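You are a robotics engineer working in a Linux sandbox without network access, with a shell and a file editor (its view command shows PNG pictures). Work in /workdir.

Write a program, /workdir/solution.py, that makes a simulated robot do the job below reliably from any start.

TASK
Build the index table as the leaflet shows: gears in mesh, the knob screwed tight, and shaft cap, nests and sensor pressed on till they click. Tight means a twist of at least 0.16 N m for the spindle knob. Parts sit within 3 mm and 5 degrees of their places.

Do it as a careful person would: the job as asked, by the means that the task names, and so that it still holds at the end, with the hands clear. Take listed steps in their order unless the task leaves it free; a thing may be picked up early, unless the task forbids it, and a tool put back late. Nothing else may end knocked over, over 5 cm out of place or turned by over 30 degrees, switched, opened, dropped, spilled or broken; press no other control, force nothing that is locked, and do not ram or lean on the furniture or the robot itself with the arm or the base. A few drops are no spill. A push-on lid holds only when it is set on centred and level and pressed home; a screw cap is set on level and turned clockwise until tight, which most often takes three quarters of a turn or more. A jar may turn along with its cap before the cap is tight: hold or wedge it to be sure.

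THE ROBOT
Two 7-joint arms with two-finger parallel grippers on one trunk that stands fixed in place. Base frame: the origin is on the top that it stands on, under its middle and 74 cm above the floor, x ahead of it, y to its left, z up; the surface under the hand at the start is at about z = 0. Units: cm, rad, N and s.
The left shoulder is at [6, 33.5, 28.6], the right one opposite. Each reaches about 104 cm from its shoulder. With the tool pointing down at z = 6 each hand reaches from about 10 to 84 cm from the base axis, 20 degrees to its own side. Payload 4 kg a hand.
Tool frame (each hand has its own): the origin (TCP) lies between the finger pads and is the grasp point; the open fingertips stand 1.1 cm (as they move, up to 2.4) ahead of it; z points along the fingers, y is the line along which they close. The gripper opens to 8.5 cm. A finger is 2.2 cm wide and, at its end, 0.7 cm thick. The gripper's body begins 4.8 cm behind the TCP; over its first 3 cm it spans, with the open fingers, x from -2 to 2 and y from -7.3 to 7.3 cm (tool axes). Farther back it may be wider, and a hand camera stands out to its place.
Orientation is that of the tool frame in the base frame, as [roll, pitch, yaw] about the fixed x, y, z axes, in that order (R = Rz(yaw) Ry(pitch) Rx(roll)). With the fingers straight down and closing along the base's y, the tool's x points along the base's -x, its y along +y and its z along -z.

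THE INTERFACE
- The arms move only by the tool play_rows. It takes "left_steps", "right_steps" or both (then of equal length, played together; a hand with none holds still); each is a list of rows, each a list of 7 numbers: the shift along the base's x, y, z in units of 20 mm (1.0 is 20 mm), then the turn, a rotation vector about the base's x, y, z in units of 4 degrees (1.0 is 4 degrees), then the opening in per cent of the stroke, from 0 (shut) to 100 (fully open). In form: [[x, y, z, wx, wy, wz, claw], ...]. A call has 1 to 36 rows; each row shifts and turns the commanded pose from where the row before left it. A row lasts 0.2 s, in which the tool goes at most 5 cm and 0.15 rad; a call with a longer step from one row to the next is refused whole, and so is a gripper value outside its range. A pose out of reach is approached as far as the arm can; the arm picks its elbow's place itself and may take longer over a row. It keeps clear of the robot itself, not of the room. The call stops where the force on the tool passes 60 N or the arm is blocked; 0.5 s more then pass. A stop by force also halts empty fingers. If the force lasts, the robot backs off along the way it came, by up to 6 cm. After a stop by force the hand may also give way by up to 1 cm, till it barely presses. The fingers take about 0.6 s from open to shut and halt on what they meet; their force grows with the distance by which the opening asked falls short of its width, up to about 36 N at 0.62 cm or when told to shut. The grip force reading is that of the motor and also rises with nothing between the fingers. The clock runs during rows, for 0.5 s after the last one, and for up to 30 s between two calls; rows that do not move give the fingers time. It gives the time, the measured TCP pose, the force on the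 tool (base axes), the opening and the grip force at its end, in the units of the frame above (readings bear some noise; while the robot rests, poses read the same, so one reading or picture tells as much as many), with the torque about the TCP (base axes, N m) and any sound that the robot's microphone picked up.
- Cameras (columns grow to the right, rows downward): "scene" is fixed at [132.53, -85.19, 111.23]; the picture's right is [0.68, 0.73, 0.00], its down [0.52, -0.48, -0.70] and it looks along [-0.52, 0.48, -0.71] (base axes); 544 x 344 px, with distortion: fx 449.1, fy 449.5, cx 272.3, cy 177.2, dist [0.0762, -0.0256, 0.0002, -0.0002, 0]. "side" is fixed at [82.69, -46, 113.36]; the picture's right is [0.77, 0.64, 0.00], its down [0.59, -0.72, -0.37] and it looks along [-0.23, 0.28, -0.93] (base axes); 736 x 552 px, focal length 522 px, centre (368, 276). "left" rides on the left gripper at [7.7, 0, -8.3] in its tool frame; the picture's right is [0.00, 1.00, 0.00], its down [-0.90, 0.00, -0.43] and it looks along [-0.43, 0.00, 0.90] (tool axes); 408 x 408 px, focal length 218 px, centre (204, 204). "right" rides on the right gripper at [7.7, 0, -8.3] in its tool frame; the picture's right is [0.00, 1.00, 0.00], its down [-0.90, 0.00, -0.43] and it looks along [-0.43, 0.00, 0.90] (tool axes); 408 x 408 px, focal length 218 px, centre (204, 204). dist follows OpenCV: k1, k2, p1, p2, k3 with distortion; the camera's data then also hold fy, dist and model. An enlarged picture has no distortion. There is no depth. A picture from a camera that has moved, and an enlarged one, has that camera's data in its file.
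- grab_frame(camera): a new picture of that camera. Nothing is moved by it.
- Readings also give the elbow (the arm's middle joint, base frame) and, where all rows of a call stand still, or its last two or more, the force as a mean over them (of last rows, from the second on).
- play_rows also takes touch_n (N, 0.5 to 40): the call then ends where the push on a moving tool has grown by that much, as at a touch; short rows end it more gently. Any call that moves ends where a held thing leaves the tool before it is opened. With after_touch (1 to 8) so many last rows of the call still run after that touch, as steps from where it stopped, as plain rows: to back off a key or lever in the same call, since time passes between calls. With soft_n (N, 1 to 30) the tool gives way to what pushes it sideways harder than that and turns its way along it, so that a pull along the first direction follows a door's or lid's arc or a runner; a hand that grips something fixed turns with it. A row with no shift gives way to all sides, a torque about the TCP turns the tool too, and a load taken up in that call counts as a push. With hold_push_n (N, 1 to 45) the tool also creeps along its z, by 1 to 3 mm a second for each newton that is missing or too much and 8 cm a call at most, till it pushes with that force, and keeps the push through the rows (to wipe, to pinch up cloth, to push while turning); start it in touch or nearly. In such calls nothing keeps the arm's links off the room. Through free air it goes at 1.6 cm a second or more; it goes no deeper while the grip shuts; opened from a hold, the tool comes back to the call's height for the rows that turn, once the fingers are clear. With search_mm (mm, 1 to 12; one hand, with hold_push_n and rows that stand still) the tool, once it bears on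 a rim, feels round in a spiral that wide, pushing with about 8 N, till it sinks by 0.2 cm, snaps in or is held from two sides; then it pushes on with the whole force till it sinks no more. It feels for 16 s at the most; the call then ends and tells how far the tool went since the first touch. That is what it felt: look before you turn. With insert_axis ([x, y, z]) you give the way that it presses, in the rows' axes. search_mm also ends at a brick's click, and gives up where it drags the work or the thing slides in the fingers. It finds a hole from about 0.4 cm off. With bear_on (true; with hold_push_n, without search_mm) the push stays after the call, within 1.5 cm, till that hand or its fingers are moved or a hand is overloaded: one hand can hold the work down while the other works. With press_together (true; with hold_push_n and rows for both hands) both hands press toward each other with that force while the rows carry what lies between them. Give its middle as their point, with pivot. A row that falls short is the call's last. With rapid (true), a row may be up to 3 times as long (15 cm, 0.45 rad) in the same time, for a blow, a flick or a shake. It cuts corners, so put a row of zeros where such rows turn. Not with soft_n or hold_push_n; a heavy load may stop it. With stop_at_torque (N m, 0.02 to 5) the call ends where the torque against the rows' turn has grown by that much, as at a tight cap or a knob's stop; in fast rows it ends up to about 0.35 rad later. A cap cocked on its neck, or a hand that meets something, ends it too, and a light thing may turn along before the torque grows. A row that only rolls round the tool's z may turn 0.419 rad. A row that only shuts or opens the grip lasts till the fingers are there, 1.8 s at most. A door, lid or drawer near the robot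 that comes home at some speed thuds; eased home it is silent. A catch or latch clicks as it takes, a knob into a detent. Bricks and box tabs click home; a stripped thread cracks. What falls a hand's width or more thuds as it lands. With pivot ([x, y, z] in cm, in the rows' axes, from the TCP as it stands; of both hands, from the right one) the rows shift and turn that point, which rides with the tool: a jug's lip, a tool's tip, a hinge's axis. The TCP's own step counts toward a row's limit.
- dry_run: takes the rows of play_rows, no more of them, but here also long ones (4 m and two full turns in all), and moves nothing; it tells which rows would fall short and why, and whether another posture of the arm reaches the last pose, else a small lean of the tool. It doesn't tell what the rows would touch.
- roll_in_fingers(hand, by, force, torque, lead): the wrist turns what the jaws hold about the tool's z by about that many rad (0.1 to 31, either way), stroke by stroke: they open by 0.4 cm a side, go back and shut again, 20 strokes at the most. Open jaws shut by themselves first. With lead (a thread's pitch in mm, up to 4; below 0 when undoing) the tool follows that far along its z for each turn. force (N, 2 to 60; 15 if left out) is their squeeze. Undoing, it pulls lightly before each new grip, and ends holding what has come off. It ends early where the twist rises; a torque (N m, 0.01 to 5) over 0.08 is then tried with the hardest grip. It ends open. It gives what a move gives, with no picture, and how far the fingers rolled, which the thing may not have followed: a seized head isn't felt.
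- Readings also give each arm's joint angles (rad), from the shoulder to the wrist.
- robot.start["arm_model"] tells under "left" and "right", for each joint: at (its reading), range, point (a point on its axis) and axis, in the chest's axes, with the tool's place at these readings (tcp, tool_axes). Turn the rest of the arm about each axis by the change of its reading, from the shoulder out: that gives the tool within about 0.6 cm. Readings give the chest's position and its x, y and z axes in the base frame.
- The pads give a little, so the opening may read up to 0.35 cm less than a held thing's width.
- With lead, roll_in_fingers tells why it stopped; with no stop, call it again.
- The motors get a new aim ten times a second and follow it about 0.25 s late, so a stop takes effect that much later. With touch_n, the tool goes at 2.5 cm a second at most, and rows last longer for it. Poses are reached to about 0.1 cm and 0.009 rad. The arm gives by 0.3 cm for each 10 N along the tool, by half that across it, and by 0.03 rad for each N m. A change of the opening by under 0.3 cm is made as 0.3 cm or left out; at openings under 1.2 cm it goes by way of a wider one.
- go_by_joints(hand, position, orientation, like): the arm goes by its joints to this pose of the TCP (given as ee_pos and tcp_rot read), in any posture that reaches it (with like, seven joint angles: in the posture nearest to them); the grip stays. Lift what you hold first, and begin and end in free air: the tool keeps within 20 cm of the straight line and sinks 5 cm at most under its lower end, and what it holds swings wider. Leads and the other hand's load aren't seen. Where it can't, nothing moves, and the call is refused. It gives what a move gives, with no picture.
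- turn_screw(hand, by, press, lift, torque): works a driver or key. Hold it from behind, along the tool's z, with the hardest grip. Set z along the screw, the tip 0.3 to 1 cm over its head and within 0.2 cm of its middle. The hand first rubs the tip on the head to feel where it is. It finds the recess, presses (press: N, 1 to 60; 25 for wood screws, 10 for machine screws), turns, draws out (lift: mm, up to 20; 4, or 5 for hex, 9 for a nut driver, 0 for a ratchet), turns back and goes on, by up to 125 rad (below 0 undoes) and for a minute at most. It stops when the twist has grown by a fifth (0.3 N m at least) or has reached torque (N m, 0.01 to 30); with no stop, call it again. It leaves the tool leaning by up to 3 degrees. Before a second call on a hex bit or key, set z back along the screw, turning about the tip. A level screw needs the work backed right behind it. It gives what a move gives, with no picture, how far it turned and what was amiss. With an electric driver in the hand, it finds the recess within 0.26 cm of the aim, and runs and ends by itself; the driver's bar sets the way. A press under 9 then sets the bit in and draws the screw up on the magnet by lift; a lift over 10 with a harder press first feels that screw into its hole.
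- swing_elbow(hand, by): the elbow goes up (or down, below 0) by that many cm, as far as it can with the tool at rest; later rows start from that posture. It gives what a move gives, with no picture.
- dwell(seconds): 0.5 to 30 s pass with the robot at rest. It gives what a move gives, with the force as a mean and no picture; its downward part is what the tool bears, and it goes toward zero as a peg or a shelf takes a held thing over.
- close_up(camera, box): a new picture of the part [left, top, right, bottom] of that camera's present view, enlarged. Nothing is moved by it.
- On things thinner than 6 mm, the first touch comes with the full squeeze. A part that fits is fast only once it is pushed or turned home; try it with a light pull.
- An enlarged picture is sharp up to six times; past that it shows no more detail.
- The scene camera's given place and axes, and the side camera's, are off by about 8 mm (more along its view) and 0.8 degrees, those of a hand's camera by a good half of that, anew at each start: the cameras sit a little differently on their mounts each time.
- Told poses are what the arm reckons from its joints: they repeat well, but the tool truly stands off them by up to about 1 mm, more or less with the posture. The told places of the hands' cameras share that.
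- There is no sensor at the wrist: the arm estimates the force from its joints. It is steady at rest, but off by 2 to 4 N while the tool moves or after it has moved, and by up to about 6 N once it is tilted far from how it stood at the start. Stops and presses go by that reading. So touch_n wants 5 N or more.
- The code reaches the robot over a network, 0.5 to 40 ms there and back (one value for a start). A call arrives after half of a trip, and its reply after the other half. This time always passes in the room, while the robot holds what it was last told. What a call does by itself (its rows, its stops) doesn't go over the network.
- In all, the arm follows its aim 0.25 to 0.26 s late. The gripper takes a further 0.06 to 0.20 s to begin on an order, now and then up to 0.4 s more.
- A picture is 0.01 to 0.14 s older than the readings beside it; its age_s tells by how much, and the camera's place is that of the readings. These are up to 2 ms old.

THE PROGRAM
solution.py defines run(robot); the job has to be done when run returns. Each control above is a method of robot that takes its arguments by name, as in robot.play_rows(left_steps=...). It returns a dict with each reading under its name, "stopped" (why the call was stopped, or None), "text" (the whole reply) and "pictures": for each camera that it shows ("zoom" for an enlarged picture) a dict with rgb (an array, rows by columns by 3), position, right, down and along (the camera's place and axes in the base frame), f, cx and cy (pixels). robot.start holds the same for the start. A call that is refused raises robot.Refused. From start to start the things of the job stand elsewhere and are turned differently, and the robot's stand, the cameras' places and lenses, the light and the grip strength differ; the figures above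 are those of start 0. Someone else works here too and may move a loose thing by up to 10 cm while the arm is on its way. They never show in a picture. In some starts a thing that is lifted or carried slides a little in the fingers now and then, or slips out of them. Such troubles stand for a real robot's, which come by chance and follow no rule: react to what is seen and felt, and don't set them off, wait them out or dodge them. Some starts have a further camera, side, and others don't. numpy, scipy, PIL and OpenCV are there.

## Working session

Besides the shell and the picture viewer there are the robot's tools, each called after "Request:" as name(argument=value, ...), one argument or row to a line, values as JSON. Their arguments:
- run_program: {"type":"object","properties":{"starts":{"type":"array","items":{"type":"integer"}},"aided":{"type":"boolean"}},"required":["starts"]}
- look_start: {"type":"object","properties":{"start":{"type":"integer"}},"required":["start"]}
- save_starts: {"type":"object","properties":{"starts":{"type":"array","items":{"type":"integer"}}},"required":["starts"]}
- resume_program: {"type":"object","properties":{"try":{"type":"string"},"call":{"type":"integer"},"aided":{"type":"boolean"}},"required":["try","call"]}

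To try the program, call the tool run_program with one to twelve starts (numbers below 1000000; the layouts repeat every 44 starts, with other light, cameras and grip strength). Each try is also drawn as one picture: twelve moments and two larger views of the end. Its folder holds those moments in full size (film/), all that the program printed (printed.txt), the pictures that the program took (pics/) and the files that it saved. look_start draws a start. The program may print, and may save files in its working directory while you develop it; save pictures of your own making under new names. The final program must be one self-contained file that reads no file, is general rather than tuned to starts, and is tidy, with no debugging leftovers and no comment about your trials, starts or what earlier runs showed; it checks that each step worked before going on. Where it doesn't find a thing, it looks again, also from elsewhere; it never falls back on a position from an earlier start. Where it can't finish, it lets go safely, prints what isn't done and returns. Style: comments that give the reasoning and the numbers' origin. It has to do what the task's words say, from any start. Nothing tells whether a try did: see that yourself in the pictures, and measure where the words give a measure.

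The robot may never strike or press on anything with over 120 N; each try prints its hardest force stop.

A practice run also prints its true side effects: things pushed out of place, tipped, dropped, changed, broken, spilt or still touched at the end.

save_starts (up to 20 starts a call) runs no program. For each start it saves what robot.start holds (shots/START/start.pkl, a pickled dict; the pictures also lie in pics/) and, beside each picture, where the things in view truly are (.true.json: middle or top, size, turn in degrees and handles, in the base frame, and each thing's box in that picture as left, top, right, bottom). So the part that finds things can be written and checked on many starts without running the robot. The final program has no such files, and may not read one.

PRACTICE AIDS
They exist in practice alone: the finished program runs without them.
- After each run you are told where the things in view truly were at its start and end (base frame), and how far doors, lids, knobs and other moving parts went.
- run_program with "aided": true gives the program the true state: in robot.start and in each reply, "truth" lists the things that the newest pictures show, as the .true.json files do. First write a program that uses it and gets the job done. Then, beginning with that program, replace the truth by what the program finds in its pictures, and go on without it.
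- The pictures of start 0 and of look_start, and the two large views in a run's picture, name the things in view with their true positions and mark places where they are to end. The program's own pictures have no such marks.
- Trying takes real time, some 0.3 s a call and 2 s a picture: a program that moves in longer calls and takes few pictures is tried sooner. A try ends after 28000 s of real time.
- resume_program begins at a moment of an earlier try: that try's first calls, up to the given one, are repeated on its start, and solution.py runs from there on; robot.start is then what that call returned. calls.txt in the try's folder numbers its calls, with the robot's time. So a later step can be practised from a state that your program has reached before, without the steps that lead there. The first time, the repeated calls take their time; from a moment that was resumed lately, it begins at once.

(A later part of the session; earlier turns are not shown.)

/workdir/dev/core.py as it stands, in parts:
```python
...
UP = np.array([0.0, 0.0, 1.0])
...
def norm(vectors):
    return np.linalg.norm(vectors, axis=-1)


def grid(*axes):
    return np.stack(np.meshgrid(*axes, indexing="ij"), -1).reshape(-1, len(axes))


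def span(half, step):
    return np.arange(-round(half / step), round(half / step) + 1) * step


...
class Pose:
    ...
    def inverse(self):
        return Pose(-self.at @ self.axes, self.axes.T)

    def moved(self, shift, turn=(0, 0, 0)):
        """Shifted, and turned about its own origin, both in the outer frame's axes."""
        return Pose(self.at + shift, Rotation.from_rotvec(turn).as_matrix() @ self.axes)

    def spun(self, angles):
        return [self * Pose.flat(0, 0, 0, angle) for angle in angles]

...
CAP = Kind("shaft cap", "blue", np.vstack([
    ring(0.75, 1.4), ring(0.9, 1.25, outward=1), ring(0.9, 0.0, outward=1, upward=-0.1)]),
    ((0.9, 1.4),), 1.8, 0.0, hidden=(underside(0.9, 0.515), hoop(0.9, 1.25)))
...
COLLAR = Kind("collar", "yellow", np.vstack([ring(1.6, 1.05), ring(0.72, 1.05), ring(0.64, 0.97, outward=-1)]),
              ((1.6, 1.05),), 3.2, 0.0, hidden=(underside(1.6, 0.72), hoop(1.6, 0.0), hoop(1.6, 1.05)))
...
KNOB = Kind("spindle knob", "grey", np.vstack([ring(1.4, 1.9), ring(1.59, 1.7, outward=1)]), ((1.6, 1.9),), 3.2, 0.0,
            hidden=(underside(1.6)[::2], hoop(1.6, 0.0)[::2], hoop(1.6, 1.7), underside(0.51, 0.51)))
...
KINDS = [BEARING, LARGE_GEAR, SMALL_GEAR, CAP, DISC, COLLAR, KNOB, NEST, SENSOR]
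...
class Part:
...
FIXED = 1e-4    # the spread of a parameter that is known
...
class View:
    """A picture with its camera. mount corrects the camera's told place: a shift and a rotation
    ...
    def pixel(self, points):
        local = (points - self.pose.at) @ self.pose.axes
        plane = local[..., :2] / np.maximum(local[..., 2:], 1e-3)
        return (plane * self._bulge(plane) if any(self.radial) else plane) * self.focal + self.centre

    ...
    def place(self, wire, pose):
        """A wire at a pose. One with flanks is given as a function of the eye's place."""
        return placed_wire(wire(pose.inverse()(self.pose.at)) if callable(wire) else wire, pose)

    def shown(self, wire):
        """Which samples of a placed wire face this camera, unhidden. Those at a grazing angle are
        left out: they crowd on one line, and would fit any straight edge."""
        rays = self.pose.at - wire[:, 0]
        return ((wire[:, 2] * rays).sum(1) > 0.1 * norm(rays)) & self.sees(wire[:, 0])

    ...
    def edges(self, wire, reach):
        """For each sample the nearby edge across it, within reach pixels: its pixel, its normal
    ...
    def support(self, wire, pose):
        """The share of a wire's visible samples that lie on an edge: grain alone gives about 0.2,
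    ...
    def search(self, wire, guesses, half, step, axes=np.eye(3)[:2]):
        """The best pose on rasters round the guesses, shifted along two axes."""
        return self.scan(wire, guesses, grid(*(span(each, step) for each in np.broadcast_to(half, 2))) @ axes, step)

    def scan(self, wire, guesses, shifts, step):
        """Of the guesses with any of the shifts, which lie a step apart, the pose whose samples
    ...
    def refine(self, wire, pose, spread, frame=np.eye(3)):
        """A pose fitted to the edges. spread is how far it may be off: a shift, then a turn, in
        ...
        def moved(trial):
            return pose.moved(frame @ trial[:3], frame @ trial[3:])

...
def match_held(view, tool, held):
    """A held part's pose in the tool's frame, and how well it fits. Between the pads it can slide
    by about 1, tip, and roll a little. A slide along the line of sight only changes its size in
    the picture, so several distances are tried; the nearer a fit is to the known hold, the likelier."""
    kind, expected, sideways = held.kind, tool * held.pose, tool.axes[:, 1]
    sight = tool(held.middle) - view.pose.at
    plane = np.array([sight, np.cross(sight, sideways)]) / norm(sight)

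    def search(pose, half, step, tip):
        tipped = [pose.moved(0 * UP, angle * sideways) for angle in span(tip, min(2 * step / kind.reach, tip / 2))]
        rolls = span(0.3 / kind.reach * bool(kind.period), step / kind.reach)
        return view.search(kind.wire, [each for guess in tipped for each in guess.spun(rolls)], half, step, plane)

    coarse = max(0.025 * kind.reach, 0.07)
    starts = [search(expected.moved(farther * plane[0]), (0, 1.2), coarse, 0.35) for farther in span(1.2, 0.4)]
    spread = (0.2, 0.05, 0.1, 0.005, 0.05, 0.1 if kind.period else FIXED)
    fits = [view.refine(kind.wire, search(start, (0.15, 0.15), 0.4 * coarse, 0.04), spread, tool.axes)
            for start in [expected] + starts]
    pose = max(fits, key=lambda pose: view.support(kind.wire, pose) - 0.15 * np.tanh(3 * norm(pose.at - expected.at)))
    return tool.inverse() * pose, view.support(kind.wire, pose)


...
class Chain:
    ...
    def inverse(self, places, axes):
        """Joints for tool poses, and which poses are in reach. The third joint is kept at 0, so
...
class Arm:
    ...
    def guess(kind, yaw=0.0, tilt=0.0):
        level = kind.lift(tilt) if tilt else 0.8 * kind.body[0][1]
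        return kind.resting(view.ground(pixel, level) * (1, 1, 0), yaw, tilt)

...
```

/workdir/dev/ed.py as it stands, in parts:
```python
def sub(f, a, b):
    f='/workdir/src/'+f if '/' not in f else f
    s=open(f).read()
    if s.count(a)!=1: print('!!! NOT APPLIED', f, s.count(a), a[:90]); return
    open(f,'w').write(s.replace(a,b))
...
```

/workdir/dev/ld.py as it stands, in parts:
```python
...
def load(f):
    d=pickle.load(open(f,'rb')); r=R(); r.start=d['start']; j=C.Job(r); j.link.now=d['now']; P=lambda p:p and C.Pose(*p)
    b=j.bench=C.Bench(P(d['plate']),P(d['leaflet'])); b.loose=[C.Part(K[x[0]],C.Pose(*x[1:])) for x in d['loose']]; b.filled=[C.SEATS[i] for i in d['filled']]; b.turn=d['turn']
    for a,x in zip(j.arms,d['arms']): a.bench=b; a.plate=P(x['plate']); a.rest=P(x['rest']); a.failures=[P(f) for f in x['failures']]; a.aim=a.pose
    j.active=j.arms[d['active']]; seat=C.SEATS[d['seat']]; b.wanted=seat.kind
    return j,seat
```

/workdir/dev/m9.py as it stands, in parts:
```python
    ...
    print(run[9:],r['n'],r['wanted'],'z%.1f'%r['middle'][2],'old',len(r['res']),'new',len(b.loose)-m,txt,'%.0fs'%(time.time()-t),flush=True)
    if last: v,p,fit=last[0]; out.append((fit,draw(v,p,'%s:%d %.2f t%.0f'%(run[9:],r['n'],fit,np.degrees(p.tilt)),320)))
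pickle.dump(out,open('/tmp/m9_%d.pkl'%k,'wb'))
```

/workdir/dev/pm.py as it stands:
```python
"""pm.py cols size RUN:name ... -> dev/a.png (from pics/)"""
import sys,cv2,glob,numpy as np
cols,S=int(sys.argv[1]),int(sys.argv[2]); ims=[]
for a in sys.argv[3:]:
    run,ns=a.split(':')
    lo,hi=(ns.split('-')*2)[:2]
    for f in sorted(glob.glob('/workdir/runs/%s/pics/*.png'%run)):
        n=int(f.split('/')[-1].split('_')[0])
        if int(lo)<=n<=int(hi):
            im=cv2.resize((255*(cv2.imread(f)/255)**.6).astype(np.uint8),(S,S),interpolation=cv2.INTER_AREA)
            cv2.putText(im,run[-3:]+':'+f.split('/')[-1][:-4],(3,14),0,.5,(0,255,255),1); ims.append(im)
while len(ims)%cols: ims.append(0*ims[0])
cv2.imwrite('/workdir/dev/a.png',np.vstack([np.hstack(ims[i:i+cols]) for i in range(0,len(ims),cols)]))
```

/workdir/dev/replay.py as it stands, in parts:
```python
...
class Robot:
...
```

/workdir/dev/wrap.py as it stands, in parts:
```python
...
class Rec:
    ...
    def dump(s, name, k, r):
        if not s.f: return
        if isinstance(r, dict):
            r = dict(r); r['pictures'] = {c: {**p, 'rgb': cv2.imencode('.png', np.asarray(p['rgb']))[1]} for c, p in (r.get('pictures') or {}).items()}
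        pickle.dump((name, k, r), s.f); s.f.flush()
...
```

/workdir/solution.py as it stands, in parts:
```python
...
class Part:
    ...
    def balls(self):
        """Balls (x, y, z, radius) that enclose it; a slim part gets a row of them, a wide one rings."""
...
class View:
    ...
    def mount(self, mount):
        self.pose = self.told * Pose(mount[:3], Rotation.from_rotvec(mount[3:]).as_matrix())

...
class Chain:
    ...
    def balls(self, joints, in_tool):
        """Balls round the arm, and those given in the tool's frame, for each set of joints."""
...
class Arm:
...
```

View /workdir/dev/a.png

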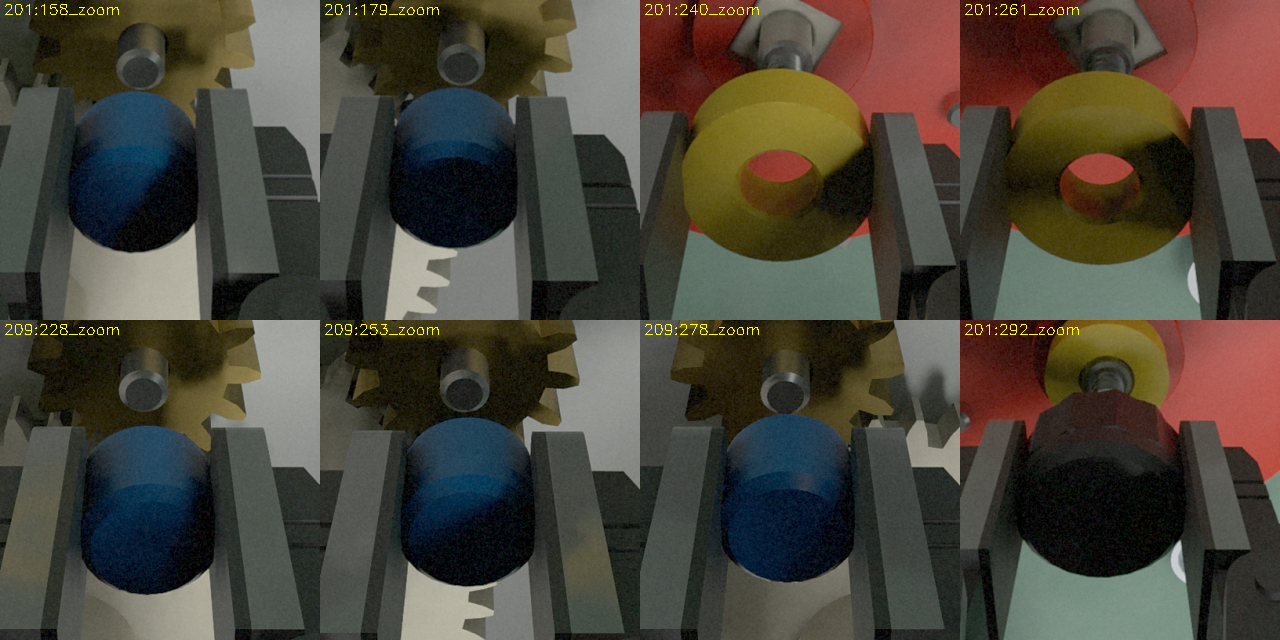

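```bash
cd /workdir/dev; cat > h1.py <<'E'
import json,sys,cv2,numpy as np
import core as S
from core import *
ims=[]
for run,n,kind in [('028_start201',158,CAP),('028_start201',179,CAP),('028_start201',240,COLLAR),('028_start201',261,COLLAR),('029_start209',228,CAP),('029_start209',253,CAP),('029_start209',278,CAP),('028_start201',292,KNOB)]:
    f='../runs/%s/pics/%03d_zoom'%(run,n)
    p=json.load(open(f+'.json')); p['rgb']=cv2.imread(f+'.png')[...,::-1]
    v=View(p)
    ray=v.ray(np.array([204.,204.]))
    best=(-1,None)
    for d in np.arange(10.5,14.5,0.25):
        g=Pose(v.pose.at+d*ray-kind.height/2*UP)
        pose=v.search(kind.wire,[g],0.8,0.04,v.pose.axes.T[:2])
        pose=v.refine(kind.wire,pose,(0.2,0.2,0.2,0.02,0.02,FIXED))
        s=v.support(kind.wire,pose)
        if s>best[0]: best=(s,pose,d)
    s,pose,d=best
    w=v.place(kind.wire,pose); w=w[v.shown(w)]
    px,nr,fd=v.edges(w,4); hit=fd&(norm(px-v.pixel(w[:,0]))<1.0)
    im=(255*(p['rgb'][...,::-1]/255)**.6).astype(np.uint8).copy()
    for u,h in zip(v.pixel(w[:,0]),hit): cv2.circle(im,(int(u[0]),int(u[1])),2,(0,255,0) if h else (255,0,255),-1)
    cv2.putText(im,'%s:%d %.2f'%(run[-3:],n,s),(3,14),0,.6,(0,255,255),1); ims.append(cv2.resize(im,(340,340),interpolation=cv2.INTER_AREA))
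    print(run,n,kind.name,'%.2f'%s,d,len(w),hit.sum())
cv2.imwrite('a.png',np.vstack([np.hstack(ims[i:i+4]) for i in range(0,8,4)]))
E
OMP_NUM_THREADS=1 python h1.py; cat replay.py; grep -h "made out" ../runs/02[2-7]*/dev.txt | sort | uniq -c
```

```text
028_start201 158 shaft cap 0.69 12.0 44 26
028_start201 179 shaft cap 0.78 12.25 45 27
028_start201 240 collar 0.80 12.0 71 56
028_start201 261 collar 0.67 12.0 71 43
029_start209 228 shaft cap 0.83 11.75 43 31
029_start209 253 shaft cap 0.80 11.75 44 29
029_start209 278 shaft cap 0.84 11.75 43 31
028_start201 292 spindle knob 0.68 12.0 63 29
"""replay.py RUNDIR : runs the current solution.py against a recorded try (pictures drawn to dev/draw)."""
import sys,os,pickle,cv2,runpy,shutil,numpy as np
def records(d):
    out=[]
    with open(d+'/log.pkl','rb') as f:
        while True:
            try: out.append(pickle.load(f))
            except EOFError: return out
def decode(r):
    r=dict(r); r['pictures']={c:{**p,'rgb':cv2.imdecode(p['rgb'],1)} for c,p in r['pictures'].items()}; return r
class End(BaseException): pass
class Robot:
    class Refused(Exception): pass
    def __init__(s,d): s.log=records(d); s.start=decode(s.log[0][2]); s.i=0
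    def __getattr__(s,name):
        def f(**k):
            s.i+=1
            if s.i>=len(s.log): raise End('end of log')
            n,a,r=s.log[s.i]
            if n!=name: raise End(f'diverged at {s.i}: {name} instead of {n}')
            if isinstance(r,str): raise s.Refused(r)
            return decode(r)
        return f
if __name__=='__main__':
    os.environ['REPLAY']='1'
    if 'NODRAW' not in os.environ:
        D=os.environ['DRAW']=os.environ.get('DRAWDIR','/workdir/dev/draw'); shutil.rmtree(D,True); os.makedirs(D)
    try: runpy.run_path(sys.argv[2] if len(sys.argv)>2 else '/workdir/solution.py')['run'](Robot(sys.argv[1]))
    except End as e: print(e)
      1   TROUBLE the collar can't be made out in the fingers
      1   TROUBLE the shaft cap can't be made out in the fingers
```

View /workdir/dev/a.png

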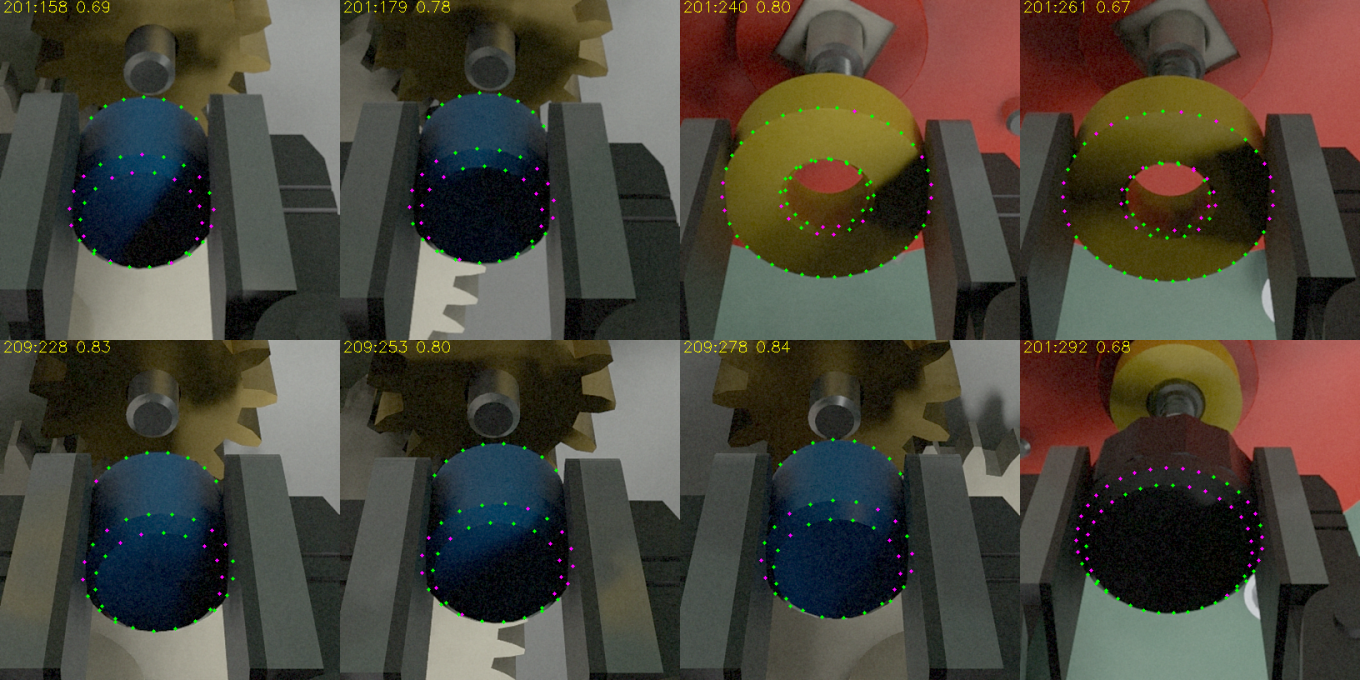

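```bash
cd /workdir/dev; grep -B3 "made out" ../runs/02[2-7]*/dev.txt | cut -c1-220; grep -n "def zoom" -A16 ../src/40_arm.py; grep -n "def view" -A14 ../src/40_arm.py; cat ../src/50_look.py | sed -n 1,75p
```

```text
../runs/022_start146/dev.txt-   match_seated #109 [-0.01 -0.05 -0.15] fit 0.95
../runs/022_start146/dev.txt-STEP shaft cap t 210.7
../runs/022_start146/dev.txt-   hold #122 left [0. 0. 0.] [0. 0. 0.] gap 1.77
../runs/022_start146/dev.txt:  TROUBLE the shaft cap can't be made out in the fingers
--
../runs/023_start157/dev.txt-STEP collar t 552.8
../runs/023_start157/dev.txt-   #283 t=565.4 go_by_joints {'hand': 'left'} stopped (left hand): the held thing left the tool; the commanded pose is now the measured one
../runs/023_start157/dev.txt-   hold #286 left [0. 0. 0.] [0. 0. 0.] gap 0.0
../runs/023_start157/dev.txt:  TROUBLE the collar can't be made out in the fingers
351:    def zoom(self, point, radius):
352-        """An enlarged picture of what lies within the radius of a point."""
353-        wide = self.link.robot.start["pictures"][self.side]
354-        size, local = len(wide["rgb"]), self.camera().inverse()(point)
355-        depth = max(local[2], 1.0)
356-        half = np.clip(wide["f"] * radius / depth, size / 12, size / 2)     # sharp up to six times
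357-        middle = np.clip(local[:2] / depth * wide["f"] + (wide["cx"], wide["cy"]), half, size - half)
358-        corners = [int(round(value)) for value in (*(middle - half), *(middle + half))]
359-        return self.view(self.link.call("close_up", camera=self.side, box=corners)["pictures"]["zoom"])
360-
361-
343:    def view(self, picture):
344-        hidden = [TRUNK + (0, 0, 0, 0.5), self.other.balls() + (0, 0, 0, 0.5),
345-                  self.chain.balls(self.joints, hand_balls(self.gap))[0]]
346-        return View(picture, self.mount, np.vstack(hidden), self.bench.solids(), self.bench_tint)
347-
348-    def look(self):
349-        return self.view(self.link.call("grab_frame", camera=self.side)["pictures"][self.side])
350-
351-    def zoom(self, point, radius):
352-        """An enlarged picture of what lies within the radius of a point."""
353-        wide = self.link.robot.start["pictures"][self.side]
354-        size, local = len(wide["rgb"]), self.camera().inverse()(point)
355-        depth = max(local[2], 1.0)
356-        half = np.clip(wide["f"] * radius / depth, size / 12, size / 2)     # sharp up to six times
357-        middle = np.clip(local[:2] / depth * wide["f"] + (wide["cx"], wide["cy"]), half, size - half)
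# ---------------------------------------------------------------- measuring and searching

def calibration_stands(arm):
    """Three poses over the spindle, as far turned from each other as can be, and one a step aside."""
    plate = arm.bench.plate
    toward = (arm.chain.shoulder - plate.at) * (1, 1, 0)
    toward /= norm(toward)
    headings = np.arctan2(toward[1], toward[0]) + span(2.2, 0.1)
    stands = []
    for back in (0, 4, 8, 12, 16):
        place = plate.at + back * toward + 18 * UP
        free = headings[arm.rate(place, fingers_down(headings), 0 * UP, [FULL_GAP]) > -1]
        if len(free) and np.ptp(free) > 2:
            stands = [Pose(place, fingers_down(heading)) for heading in free[[0, len(free) // 2, -1]]]
            break
    if not stands:
        raise Trouble(f"the {arm.side} hand can't get over the plate")
    stands.sort(key=lambda pose: arm.chain.inverse(pose.at, pose.axes)[0][0, 6] * -arm.joints[6])
    steps = 9 * ring(1, 0)[:, 0] + 4 * UP
    worth = arm.rate(stands[-1].at + steps, stands[-1].axes, 0 * UP, [FULL_GAP]) + 0.02 * steps @ stands[-1].axes[:, 0]
    return stands + [stands[-1].moved(steps[worth.argmax()])] * int(worth.max() > -np.inf)


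def calibrate(arm):
    """Measures the plate and the camera's mount together. Turning the hand about its own axis
    moves the mount's error round the plate, which stays."""
    plate = arm.bench.plate
    sightings = []

    def misfit(values):
        errors = []
        for view, points, pixels in sightings:
            view.mount(values[:6])
            errors.append((view.pixel(arm.bench.plate.moved(values[6:9], values[9:])(points)) - pixels).ravel())
        # A camera sits within about 0.4 and 0.008 of its told place, the bench within 0.1 of level 0.
        spread = (0.4, 0.4, 0.4, 0.008, 0.008, 0.008, 3, 3, 0.05, 0.002, 0.002, 0.1)
        return np.r_[np.concatenate(errors), 2 * values / spread]

    def sight(view, wire, pose):
        if view.support(wire, pose) > SURE:
            placed = placed_wire(wire, pose)
            shown = view.shown(placed)
            sightings.append((view, wire[shown, 0], view.pixel(placed[shown, 0])))
            return True
        return False

    good = 0
    for stand in calibration_stands(arm):
        arm.travel(stand)
        view = arm.zoom(plate((1.5, 0, PLATE_TOP)), 15)
        view.solids = []        # the plate's rough place must not hide its true edges
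        pose = match_plate(view, plate)
        if not sight(view, PLATE_WIRE, pose):
            continue
        view = arm.zoom(pose(SPINDLE_TOP * UP), 2.5)
        wire = np.vstack([SPINDLE_WIRE, flanks(0.595, 8.0, 10.3, pose.inverse()(view.pose.at))])
        pose = view.search(wire, [pose], 0.4, 0.02)
        good += sight(view, wire, view.refine(wire, pose, (0.1, 0.1, *[FIXED] * 4)))
        fit = least_squares(misfit, np.zeros(12), x_scale="jac")
        arm.mount, plate = fit.x[:6], arm.bench.plate.moved(fit.x[6:9], fit.x[9:])
    if good < 3:
        raise Trouble(f"the {arm.side} camera doesn't make out the plate")
    arm.plate = plate


def open_bench(view, bench):
    """The pixels in which bare bench or a new part is to be expected."""
    known = [part.balls() for part in bench.parts]
    spindle = [[*bench.plate((0, 0, z)), 1.0] for z in range(3, 13)]
    solids = [solid + (0, 0, 0, 0.5) for solid in bench.solids()]
    pixels = grid(*map(np.arange, view.size[::-1]))[:, ::-1]
    on_bench = bench.inset(view.ground(pixels, 0)).reshape(view.size[::-1]) > 1
    return on_bench & view.open_pixels(0, np.vstack([view.balls, spindle, *known]) + (0, 0, 0, 0.35), solids)
```

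```bash
cd /workdir/dev; cat > h2.py <<'E'
"""h2.py RUN [maxcall]: replays a run with its own build and dumps what match_held looked at."""
import sys,os,numpy as np,pickle,importlib.util
os.environ['REPLAY']='1'
from replay import *
run=sys.argv[1]
spec=importlib.util.spec_from_file_location('sol','../runs/%s/solution.py'%run); S=importlib.util.module_from_spec(spec); sys.modules['sol']=S; spec.loader.exec_module(S)
S.log=lambda *a:None
out=[]
_view=S.Arm.view
def view(self,picture):
    v=_view(self,picture); v.args=(picture,self.mount.copy(),v.balls.copy(),[s.copy() for s in v.solids],None if self.bench_tint is None else self.bench_tint.copy()); return v
S.Arm.view=view
def pack(a): p=dict(a[0]); p['rgb']=cv2.imencode('.png',p['rgb'])[1]; return (p,)+a[1:]
pl=lambda p:(p.at.copy(),p.axes.copy())
_m=S.match_held
def m(v,tool,held):
    d=dict(run=run,n=S._n[0],view=pack(v.args),tool=pl(tool),kind=held.kind.name,held=pl(held.pose))
    r=_m(v,tool,held); d.update(res=pl(r[0]),fit=r[1]); out.append(d); return r
S.match_held=m
rb=Robot('../runs/'+run)
if len(sys.argv)>2: rb.log=rb.log[:int(sys.argv[2])]
try: S.run(rb)
except End as e: print(e)
os.makedirs('held',exist_ok=True); pickle.dump(out,open('held/%s.pkl'%run,'wb')); print(run,[(d['n'],d['kind'][:6],round(d['fit'],2)) for d in out])
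E
time OMP_NUM_THREADS=1 python h2.py 022_start146 160
```

```text
real 23 cpu 23 rss 246
end of log
022_start146 [(59, 'bearin', np.float64(0.95)), (75, 'large ', np.float64(0.82)), (103, 'small ', np.float64(0.99)), (122, 'shaft ', np.float64(0.48)), (141, 'shaft ', np.float64(0.82))]
real	0m23.375s
user	0m23.153s
sys	0m0.228s
```

```bash
cd /workdir/dev; cat > h3.py <<'E'
import sys,pickle,cv2,numpy as np
from core import *
np.set_printoptions(precision=2,suppress=True)
K={k.name:k for k in KINDS}
def load(d):
    p=dict(d['view'][0]); p['rgb']=cv2.imdecode(p['rgb'],1)
    return View(p,*d['view'][1:]),Pose(*d['tool']),Part(K[d['kind']],Pose(*d['held']))
def draw(v,kind,pose,txt,S=340):
    w=v.place(kind.wire,pose); w=w[v.shown(w)]
    px,nr,fd=v.edges(w,4); hit=fd&(norm(px-v.pixel(w[:,0]))<1.0)
    im=(255*(v.rgb[...,::-1]/255)**.6).astype(np.uint8).copy()
    for u,h in zip(v.pixel(w[:,0]),hit): cv2.circle(im,(int(u[0]),int(u[1])),2,(0,255,0) if h else (255,0,255),-1)
    cv2.putText(im,txt+' %.2f'%v.support(kind.wire,pose),(3,14),0,.6,(0,255,255),1); return cv2.resize(im,(S,S),interpolation=cv2.INTER_AREA)
if __name__=='__main__':
    ims=[]
    for a in sys.argv[1:]:
        run,n=a.split(':')
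        d=[d for d in pickle.load(open('held/%s.pkl'%run,'rb')) if d['n']==int(n)][0]
        v,tool,held=load(d); kind=held.kind
        pose,fit=match_held(v,tool,held)
        best=(-1,)
        ray=tool(held.middle)-v.pose.at; ray/=norm(ray)
        for far in span(1.0,0.2):
            p=v.search(kind.wire,[(tool*held.pose).moved(far*ray)],0.8,0.03,v.pose.axes.T[:2])
            p=v.refine(kind.wire,p,(0.2,0.2,0.2,0.02,0.02,FIXED))
            if v.support(kind.wire,p)>best[0]: best=(v.support(kind.wire,p),p)
        print(a,'now',pose.at-held.pose.at,round(fit,2),'free',(tool.inverse()*best[1]).at-held.pose.at,round(best[0],2))
        ims.append(np.hstack([draw(v,kind,tool*held.pose,'expected'),draw(v,kind,tool*pose,'now'),draw(v,kind,best[1],'free')]))
    cv2.imwrite('a.png',np.vstack(ims))
E
OMP_NUM_THREADS=1 python h3.py 022_start146:122 022_start146:141
```

```text
022_start146:122 now [ 0.21 -0.05 -0.12] 0.49 free [ 0.07 -0.09 -0.09] 0.79
022_start146:141 now [ 0.01 -0.08  0.  ] 0.84 free [ 0.01 -0.08 -0.01] 0.83
```

View /workdir/dev/a.png

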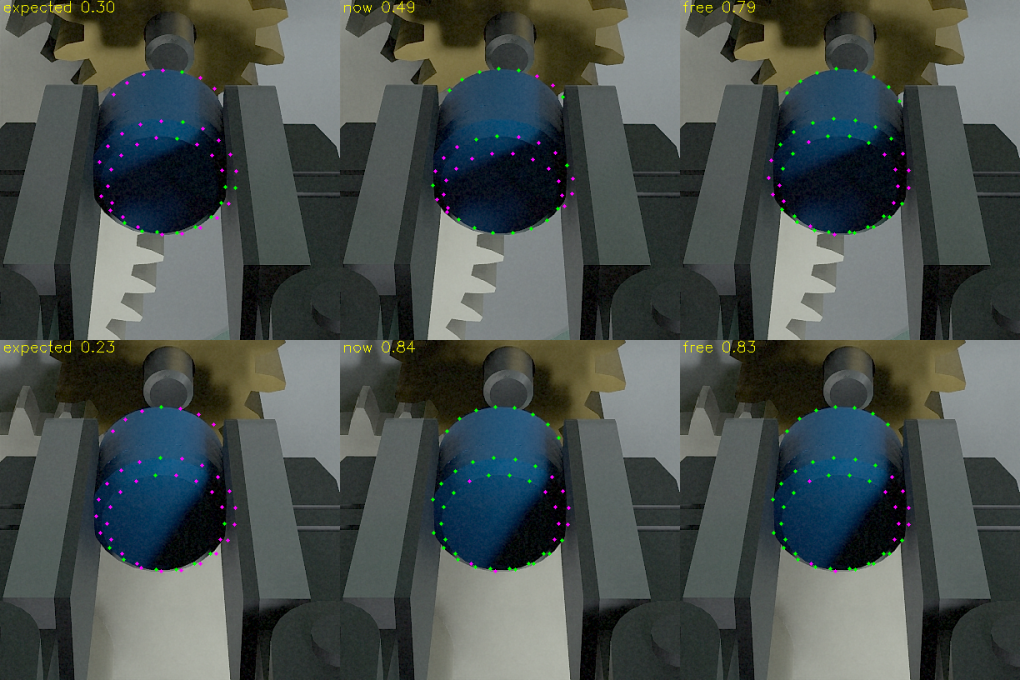

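```bash
cd /workdir/dev; cp -r ../src /tmp/src_v8; cp ../solution.py /tmp/solution_v8.py; export OMP_NUM_THREADS=1; time (ls ../runs | grep -E "^02[57]_" | timeout 570 xargs -P2 -n1 python h2.py > /tmp/h2.log 2>&1); ls held | wc -l
```

```text
25
real	9m18.794s
user	17m36.743s
sys	0m5.328s
```

```bash
cd /workdir/dev; cat > h4.py <<'E'
import sys,glob,time,pickle,numpy as np
from h3 import *
import core
def search3(view,wire,guesses,half,step,axes):
    return view.scan(wire,guesses,grid(*(span(e,step) for e in half))@axes,step)
def variant(side_coarse,side_fine):
    def mh(view,tool,held):
        kind, expected, sideways = held.kind, tool * held.pose, tool.axes[:, 1]
        sight = tool(held.middle) - view.pose.at
        sight/=norm(sight)
        ways = np.array([sight, np.cross(sight, sideways),sideways])
        def search(pose, half, step, tip):
            tipped = [pose.moved(0 * UP, angle * sideways) for angle in span(tip, min(2 * step / kind.reach, tip / 2))]
            rolls = span(0.3 / kind.reach * bool(kind.period), step / kind.reach)
            return search3(view,kind.wire, [each for guess in tipped for each in guess.spun(rolls)], half, step, ways)
        coarse = max(0.025 * kind.reach, 0.07)
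        starts = [search(expected.moved(farther * sight), (0, 1.2,side_coarse), coarse, 0.35) for farther in span(1.2, 0.4)]
        spread = (0.2, 0.05, 0.1, 0.005, 0.05, 0.1 if kind.period else FIXED)
        fits = [view.refine(kind.wire, search(start, (0.15, 0.15,side_fine), 0.4 * coarse, 0.04), spread, tool.axes) for start in [expected] + starts]
        pose = max(fits, key=lambda pose: view.support(kind.wire, pose) - 0.15 * np.tanh(3 * norm(pose.at - expected.at)))
        return tool.inverse() * pose, view.support(kind.wire, pose)
    return mh
if __name__=='__main__':
    k,m=int(sys.argv[1]),int(sys.argv[2]); mh=variant(float(sys.argv[3]),float(sys.argv[4]))
    D=[d for f in sorted(glob.glob('held/*.pkl')) for d in pickle.load(open(f,'rb'))][k::m]
    out=[]
    for d in D:
        v,tool,held=load(d); t=time.process_time(); p,fit=mh(v,tool,held)
        out.append((d['run'],d['n'],d['kind'],d['held'],d['res'],d['fit'],(p.at,p.axes),fit,time.process_time()-t))
    pickle.dump(out,open('/tmp/h4_%s_%s_%d.pkl'%(sys.argv[3],sys.argv[4],k),'wb'))
E
cat > h5.py <<'E'
import sys,glob,pickle,numpy as np
from scipy.spatial.transform import Rotation as R
np.set_printoptions(precision=2,suppress=True)
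O=[o for f in glob.glob('/tmp/h4_%s_*.pkl'%sys.argv[1]) for o in pickle.load(open(f,'rb'))]
for k in sorted({o[2] for o in O}):
    s=[o for o in O if o[2]==k]; a=np.array([(o[5],o[7],o[8]) for o in s])
    dy=np.array([(o[4][0]-o[3][0],o[6][0]-o[3][0]) for o in s])
    print('%-16s n %3d old mean %.2f min %.2f | new mean %.2f min %.2f | t %.1f | med|d| old'%(k,len(s),a[:,0].mean(),a[:,0].min(),a[:,1].mean(),a[:,1].min(),a[:,2].mean()),np.median(abs(dy[:,0]),0),'new',np.median(abs(dy[:,1]),0),'max dy %.2f'%abs(dy[:,1,1]).max())
for o in O:
    if np.linalg.norm(o[4][0]-o[6][0])>0.08 or abs(o[5]-o[7])>0.15:
        r=lambda p:R.from_matrix(p[1]@o[3][1].T).as_rotvec()*57.3
        print(o[0],o[1],o[2],'old',o[4][0]-o[3][0],r(o[4]).round(0),'%.2f'%o[5],'new',o[6][0]-o[3][0],r(o[6]).round(0),'%.2f'%o[7])
E
export OMP_NUM_THREADS=1; grep -n "^def span" -A5 core.py; time (python h4.py 0 2 0.0 0.12 & python h4.py 1 2 0.0 0.12; wait); python h5.py 0.0_0.12
```

```text
68:def span(half, step):
69-    return np.arange(-round(half / step), round(half / step) + 1) * step
70-
71-
72-@dataclass
73-class Pose:
bearing          n  25 old mean 0.93 min 0.86 | new mean 0.93 min 0.86 | t 1.1 | med|d| old [0.02 0.02 0.02] new [0.02 0.02 0.01] max dy 0.11
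collar           n  23 old mean 0.84 min 0.77 | new mean 0.84 min 0.77 | t 0.8 | med|d| old [0.02 0.03 0.03] new [0.02 0.02 0.02] max dy 0.10
index disc       n  24 old mean 0.88 min 0.76 | new mean 0.88 min 0.76 | t 1.6 | med|d| old [0.03 0.03 0.05] new [0.03 0.03 0.05] max dy 0.08
large gear       n  25 old mean 0.78 min 0.69 | new mean 0.79 min 0.69 | t 1.9 | med|d| old [0.03 0.03 0.09] new [0.04 0.03 0.09] max dy 0.09
nest             n  96 old mean 0.84 min 0.76 | new mean 0.84 min 0.75 | t 1.0 | med|d| old [0.03 0.03 0.02] new [0.03 0.03 0.02] max dy 0.12
position sensor  n  24 old mean 0.78 min 0.65 | new mean 0.78 min 0.64 | t 0.7 | med|d| old [0.05 0.02 0.05] new [0.05 0.02 0.05] max dy 0.08
shaft cap        n  26 old mean 0.77 min 0.48 | new mean 0.79 min 0.62 | t 0.7 | med|d| old [0.04 0.04 0.03] new [0.04 0.04 0.03] max dy 0.09
small gear       n  24 old mean 0.97 min 0.90 | new mean 0.97 min 0.91 | t 12.7 | med|d| old [0.03 0.02 0.04] new [0.06 0.02 0.05] max dy 0.11
spindle knob     n  23 old mean 0.74 min 0.63 | new mean 0.74 min 0.62 | t 0.8 | med|d| old [0.03 0.03 0.04] new [0.04 0.03 0.03] max dy 0.12
022_start146 122 shaft cap old [ 0.21 -0.05 -0.12] [-0. 11. -0.] 0.48 new [ 0.07 -0.09 -0.08] [-0. -0.  0.] 0.79
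027_start174 249 nest old [ 0.04  0.08 -0.52] [-0.  0. -0.] 0.80 new [-0.03  0.09 -0.46] [-0. -1.  0.] 0.81
025_start177 165 collar old [-0.05  0.09  0.03] [-0. -0.  0.] 0.87 new [ 0.01  0.09 -0.03] [-0.  0. -0.] 0.85
027_start187 235 collar old [-0.05 -0.   -0.03] [ 0. -0. -0.] 0.90 new [ 0.    0.   -0.09] [0. 1. 0.] 0.90
real	5m29.447s
user	7m39.835s
sys	2m6.226s
```

```bash
cd /workdir; PYTHONPATH=dev python - <<'E'
from ed import *
f='src/20_vision.py'
sub(f,'''    the picture, so several distances are tried; the nearer a fit is to the known hold, the likelier."""
    kind, expected, sideways''','''    the picture, so several distances are tried; the nearer a fit is to the known hold, the likelier.
    The pads centre it sideways, but the camera's place is known only to about 0.1."""
    kind, expected, sideways''')
sub(f,'''    spread = (0.2, 0.05, 0.1, 0.005, 0.05, 0.1 if kind.period else FIXED)
    fits = [view.refine(kind.wire, search(start, (0.15, 0.15), 0.4 * coarse, 0.04), spread, tool.axes)
            for start in [expected] + starts]
''','''    starts = [view.search(kind.wire, [start], 0.15, 0.4 * coarse, [plane[1], sideways]) for start in [expected] + starts]
    spread = (0.2, 0.05, 0.1, 0.005, 0.05, 0.1 if kind.period else FIXED)
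    fits = [view.refine(kind.wire, search(start, 0.15, 0.4 * coarse, 0.04), spread, tool.axes) for start in starts]
''')
E
dev/build.sh dev/wrap.py; cd dev; python undef.py core.py | tail -3
sed -e 's/mh=variant(float(sys.argv\[3\]),float(sys.argv\[4\]))/mh=core.match_held/' h4.py > h6.py; export OMP_NUM_THREADS=1; time (python h6.py 0 2 c c & python h6.py 1 2 c c; wait); python h5.py c_c
```

```text
unused globals ['run']
unused methods []
long [738]
bearing          n  25 old mean 0.93 min 0.86 | new mean 0.93 min 0.86 | t 0.7 | med|d| old [0.02 0.02 0.02] new [0.02 0.02 0.02] max dy 0.11
collar           n  23 old mean 0.84 min 0.77 | new mean 0.84 min 0.77 | t 0.7 | med|d| old [0.02 0.03 0.03] new [0.03 0.02 0.03] max dy 0.10
index disc       n  24 old mean 0.88 min 0.76 | new mean 0.88 min 0.76 | t 1.2 | med|d| old [0.03 0.03 0.05] new [0.03 0.03 0.05] max dy 0.08
large gear       n  25 old mean 0.78 min 0.69 | new mean 0.79 min 0.69 | t 1.4 | med|d| old [0.03 0.03 0.09] new [0.04 0.03 0.09] max dy 0.09
nest             n  96 old mean 0.84 min 0.76 | new mean 0.84 min 0.75 | t 0.7 | med|d| old [0.03 0.03 0.02] new [0.03 0.03 0.02] max dy 0.12
position sensor  n  24 old mean 0.78 min 0.65 | new mean 0.78 min 0.63 | t 0.7 | med|d| old [0.05 0.02 0.05] new [0.05 0.02 0.06] max dy 0.08
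shaft cap        n  26 old mean 0.77 min 0.48 | new mean 0.79 min 0.62 | t 0.7 | med|d| old [0.04 0.04 0.03] new [0.03 0.04 0.03] max dy 0.09
small gear       n  24 old mean 0.97 min 0.90 | new mean 0.97 min 0.91 | t 2.1 | med|d| old [0.03 0.02 0.04] new [0.05 0.02 0.04] max dy 0.11
spindle knob     n  23 old mean 0.74 min 0.63 | new mean 0.74 min 0.61 | t 0.7 | med|d| old [0.03 0.03 0.04] new [0.04 0.03 0.04] max dy 0.12
025_start177 165 collar old [-0.05  0.09  0.03] [-0. -0.  0.] 0.87 new [ 0.01  0.09 -0.03] [-0.  0. -0.] 0.85
027_start187 235 collar old [-0.05 -0.   -0.03] [ 0. -0. -0.] 0.90 new [ 0.    0.   -0.09] [0. 1. 0.] 0.90
022_start146 122 shaft cap old [ 0.21 -0.05 -0.12] [-0. 11. -0.] 0.48 new [ 0.07 -0.09 -0.08] [-0. -0.  0.] 0.79
027_start174 249 nest old [ 0.04  0.08 -0.52] [-0.  0. -0.] 0.80 new [-0.03  0.09 -0.46] [-0. -1.  0.] 0.81
real	2m21.702s
user	3m43.984s
sys	0m47.196s
```

```bash
cd /workdir/dev; python - <<'E'
import glob,re,pickle,numpy as np,collections
np.set_printoptions(precision=2,suppress=True,linewidth=200)
O=[o for f in glob.glob('/tmp/h4_c_c_*.pkl') for o in pickle.load(open(f,'rb')) if o[2]=='spindle knob']
P=np.array([[o[6][0],o[6][0]+1.9*o[6][1][:,2]] for o in O])
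print('knob off axis norm',np.sort(np.linalg.norm(P[:,:,:2],axis=2).max(1)))
print('knob off axis x   ',np.sort(np.abs(P[:,:,0]).max(1)))
S=collections.defaultdict(list);T=[];Z=collections.defaultdict(list)
for f in glob.glob('../runs/02[2-57]_*/dev.txt'):
    step=None
    for l in open(f):
        if l.startswith('STEP'): step=l[5:].split(' t ')[0]
        m=re.search(r'match_seated #(\d+) \[(.*)\] fit (\S+)',l)
        if m: S[step].append((float(m[3]),f[8:20],m[1],m[2])); 
        m=re.search(r'match_table #(\d+) \S+ fit (\S+)',l)
        if m: T.append((float(m[2]),f[8:20],m[1],step))
for k,v in S.items(): v.sort(); print(k,len(v),[(a,b[-3:],c) for a,b,c,d in v[:7]], 'z range',np.percentile([float(d.split()[2]) for a,b,c,d in v if a>0.6],[0,50,100]))
T.sort(); print(len(T),T[:10])
E
python dev/pm.py 4 320 028_start203:300-345 2>/dev/null || python pm.py 5 260 028_start203:290-345
```

```text
knob off axis norm [0.02 0.03 0.03 0.04 0.04 0.05 0.06 0.06 0.06 0.07 0.07 0.08 0.08 0.11 0.12 0.12 0.13 0.13 0.14 0.15 0.17 0.17 0.2 ]
knob off axis x    [0.01 0.01 0.01 0.02 0.02 0.03 0.04 0.05 0.05 0.06 0.07 0.07 0.08 0.08 0.1  0.11 0.11 0.12 0.13 0.13 0.17 0.17 0.19]
bearing 97 [(0.03, '155', '65'), (0.03, '155', '73'), (0.04, '160', '76'), (0.04, '168', '68'), (0.05, '155', '71'), (0.05, '156', '94'), (0.05, '159', '77')] z range [-0.12  0.    0.09]
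large gear 85 [(0.04, '164', '137'), (0.04, '164', '84'), (0.04, '179', '78'), (0.05, '164', '84'), (0.07, '164', '76'), (0.07, '164', '76'), (0.08, '170', '139')] z range [-0.29 -0.2  -0.13]
small gear 96 [(0.0, '147', '131'), (0.0, '147', '133'), (0.0, '147', '135'), (0.0, '147', '137'), (0.0, '153', '101'), (0.0, '153', '103'), (0.0, '153', '105')] z range [-0.21 -0.09  0.03]
shaft cap 117 [(0.0, '154', '113'), (0.0, '154', '115'), (0.0, '154', '117'), (0.0, '154', '119'), (0.0, '157', '149'), (0.0, '157', '151'), (0.0, '157', '153')] z range [-0.21 -0.11 -0.05]
index disc 100 [(0.0, '159', '207'), (0.0, '159', '209'), (0.0, '159', '211'), (0.0, '159', '213'), (0.0, '159', '215'), (0.0, '159', '266'), (0.0, '159', '268')] z range [-0.24 -0.18 -0.12]
collar 71 [(0.0, '154', '214'), (0.0, '154', '216'), (0.0, '154', '218'), (0.0, '154', '220'), (0.0, '154', '222'), (0.0, '155', '183'), (0.0, '155', '185')] z range [-0.13 -0.08 -0.02]
spindle knob 72 [(0.0, '153', '196'), (0.0, '153', '198'), (0.0, '153', '200'), (0.0, '153', '202'), (0.0, '153', '204'), (0.0, '163', '232'), (0.0, '163', '234')] z range [-0.04  0.03  0.09]
nest 259 [(0.0, '144', '423'), (0.0, '144', '425'), (0.0, '144', '427'), (0.0, '144', '429'), (0.0, '154', '339'), (0.0, '154', '341'), (0.0, '154', '343')] z range [-0.15 -0.07  0.1 ]
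position sensor 62 [(0.0, '160', '469'), (0.0, '160', '471'), (0.0, '160', '473'), (0.0, '160', '475'), (0.0, '160', '477'), (0.0, '162', '532'), (0.0, '162', '534')] z range [0.01 0.08 0.21]
712 [(0.6, '024_start161', '146', 'small gear'), (0.62, '027_start190', '120', 'small gear'), (0.64, '025_start175', '109', 'small gear'), (0.64, '025_start177', '117', 'small gear'), (0.66, '023_start155', '489', 'position sensor'), (0.67, '023_start158', '121', 'small gear'), (0.67, '023_start161', '421', 'small gear'), (0.67, '023_start163', '146', 'index disc'), (0.68, '027_start174', '101', 'small gear'), (0.68, '027_start192', '170', 'small gear')]
```

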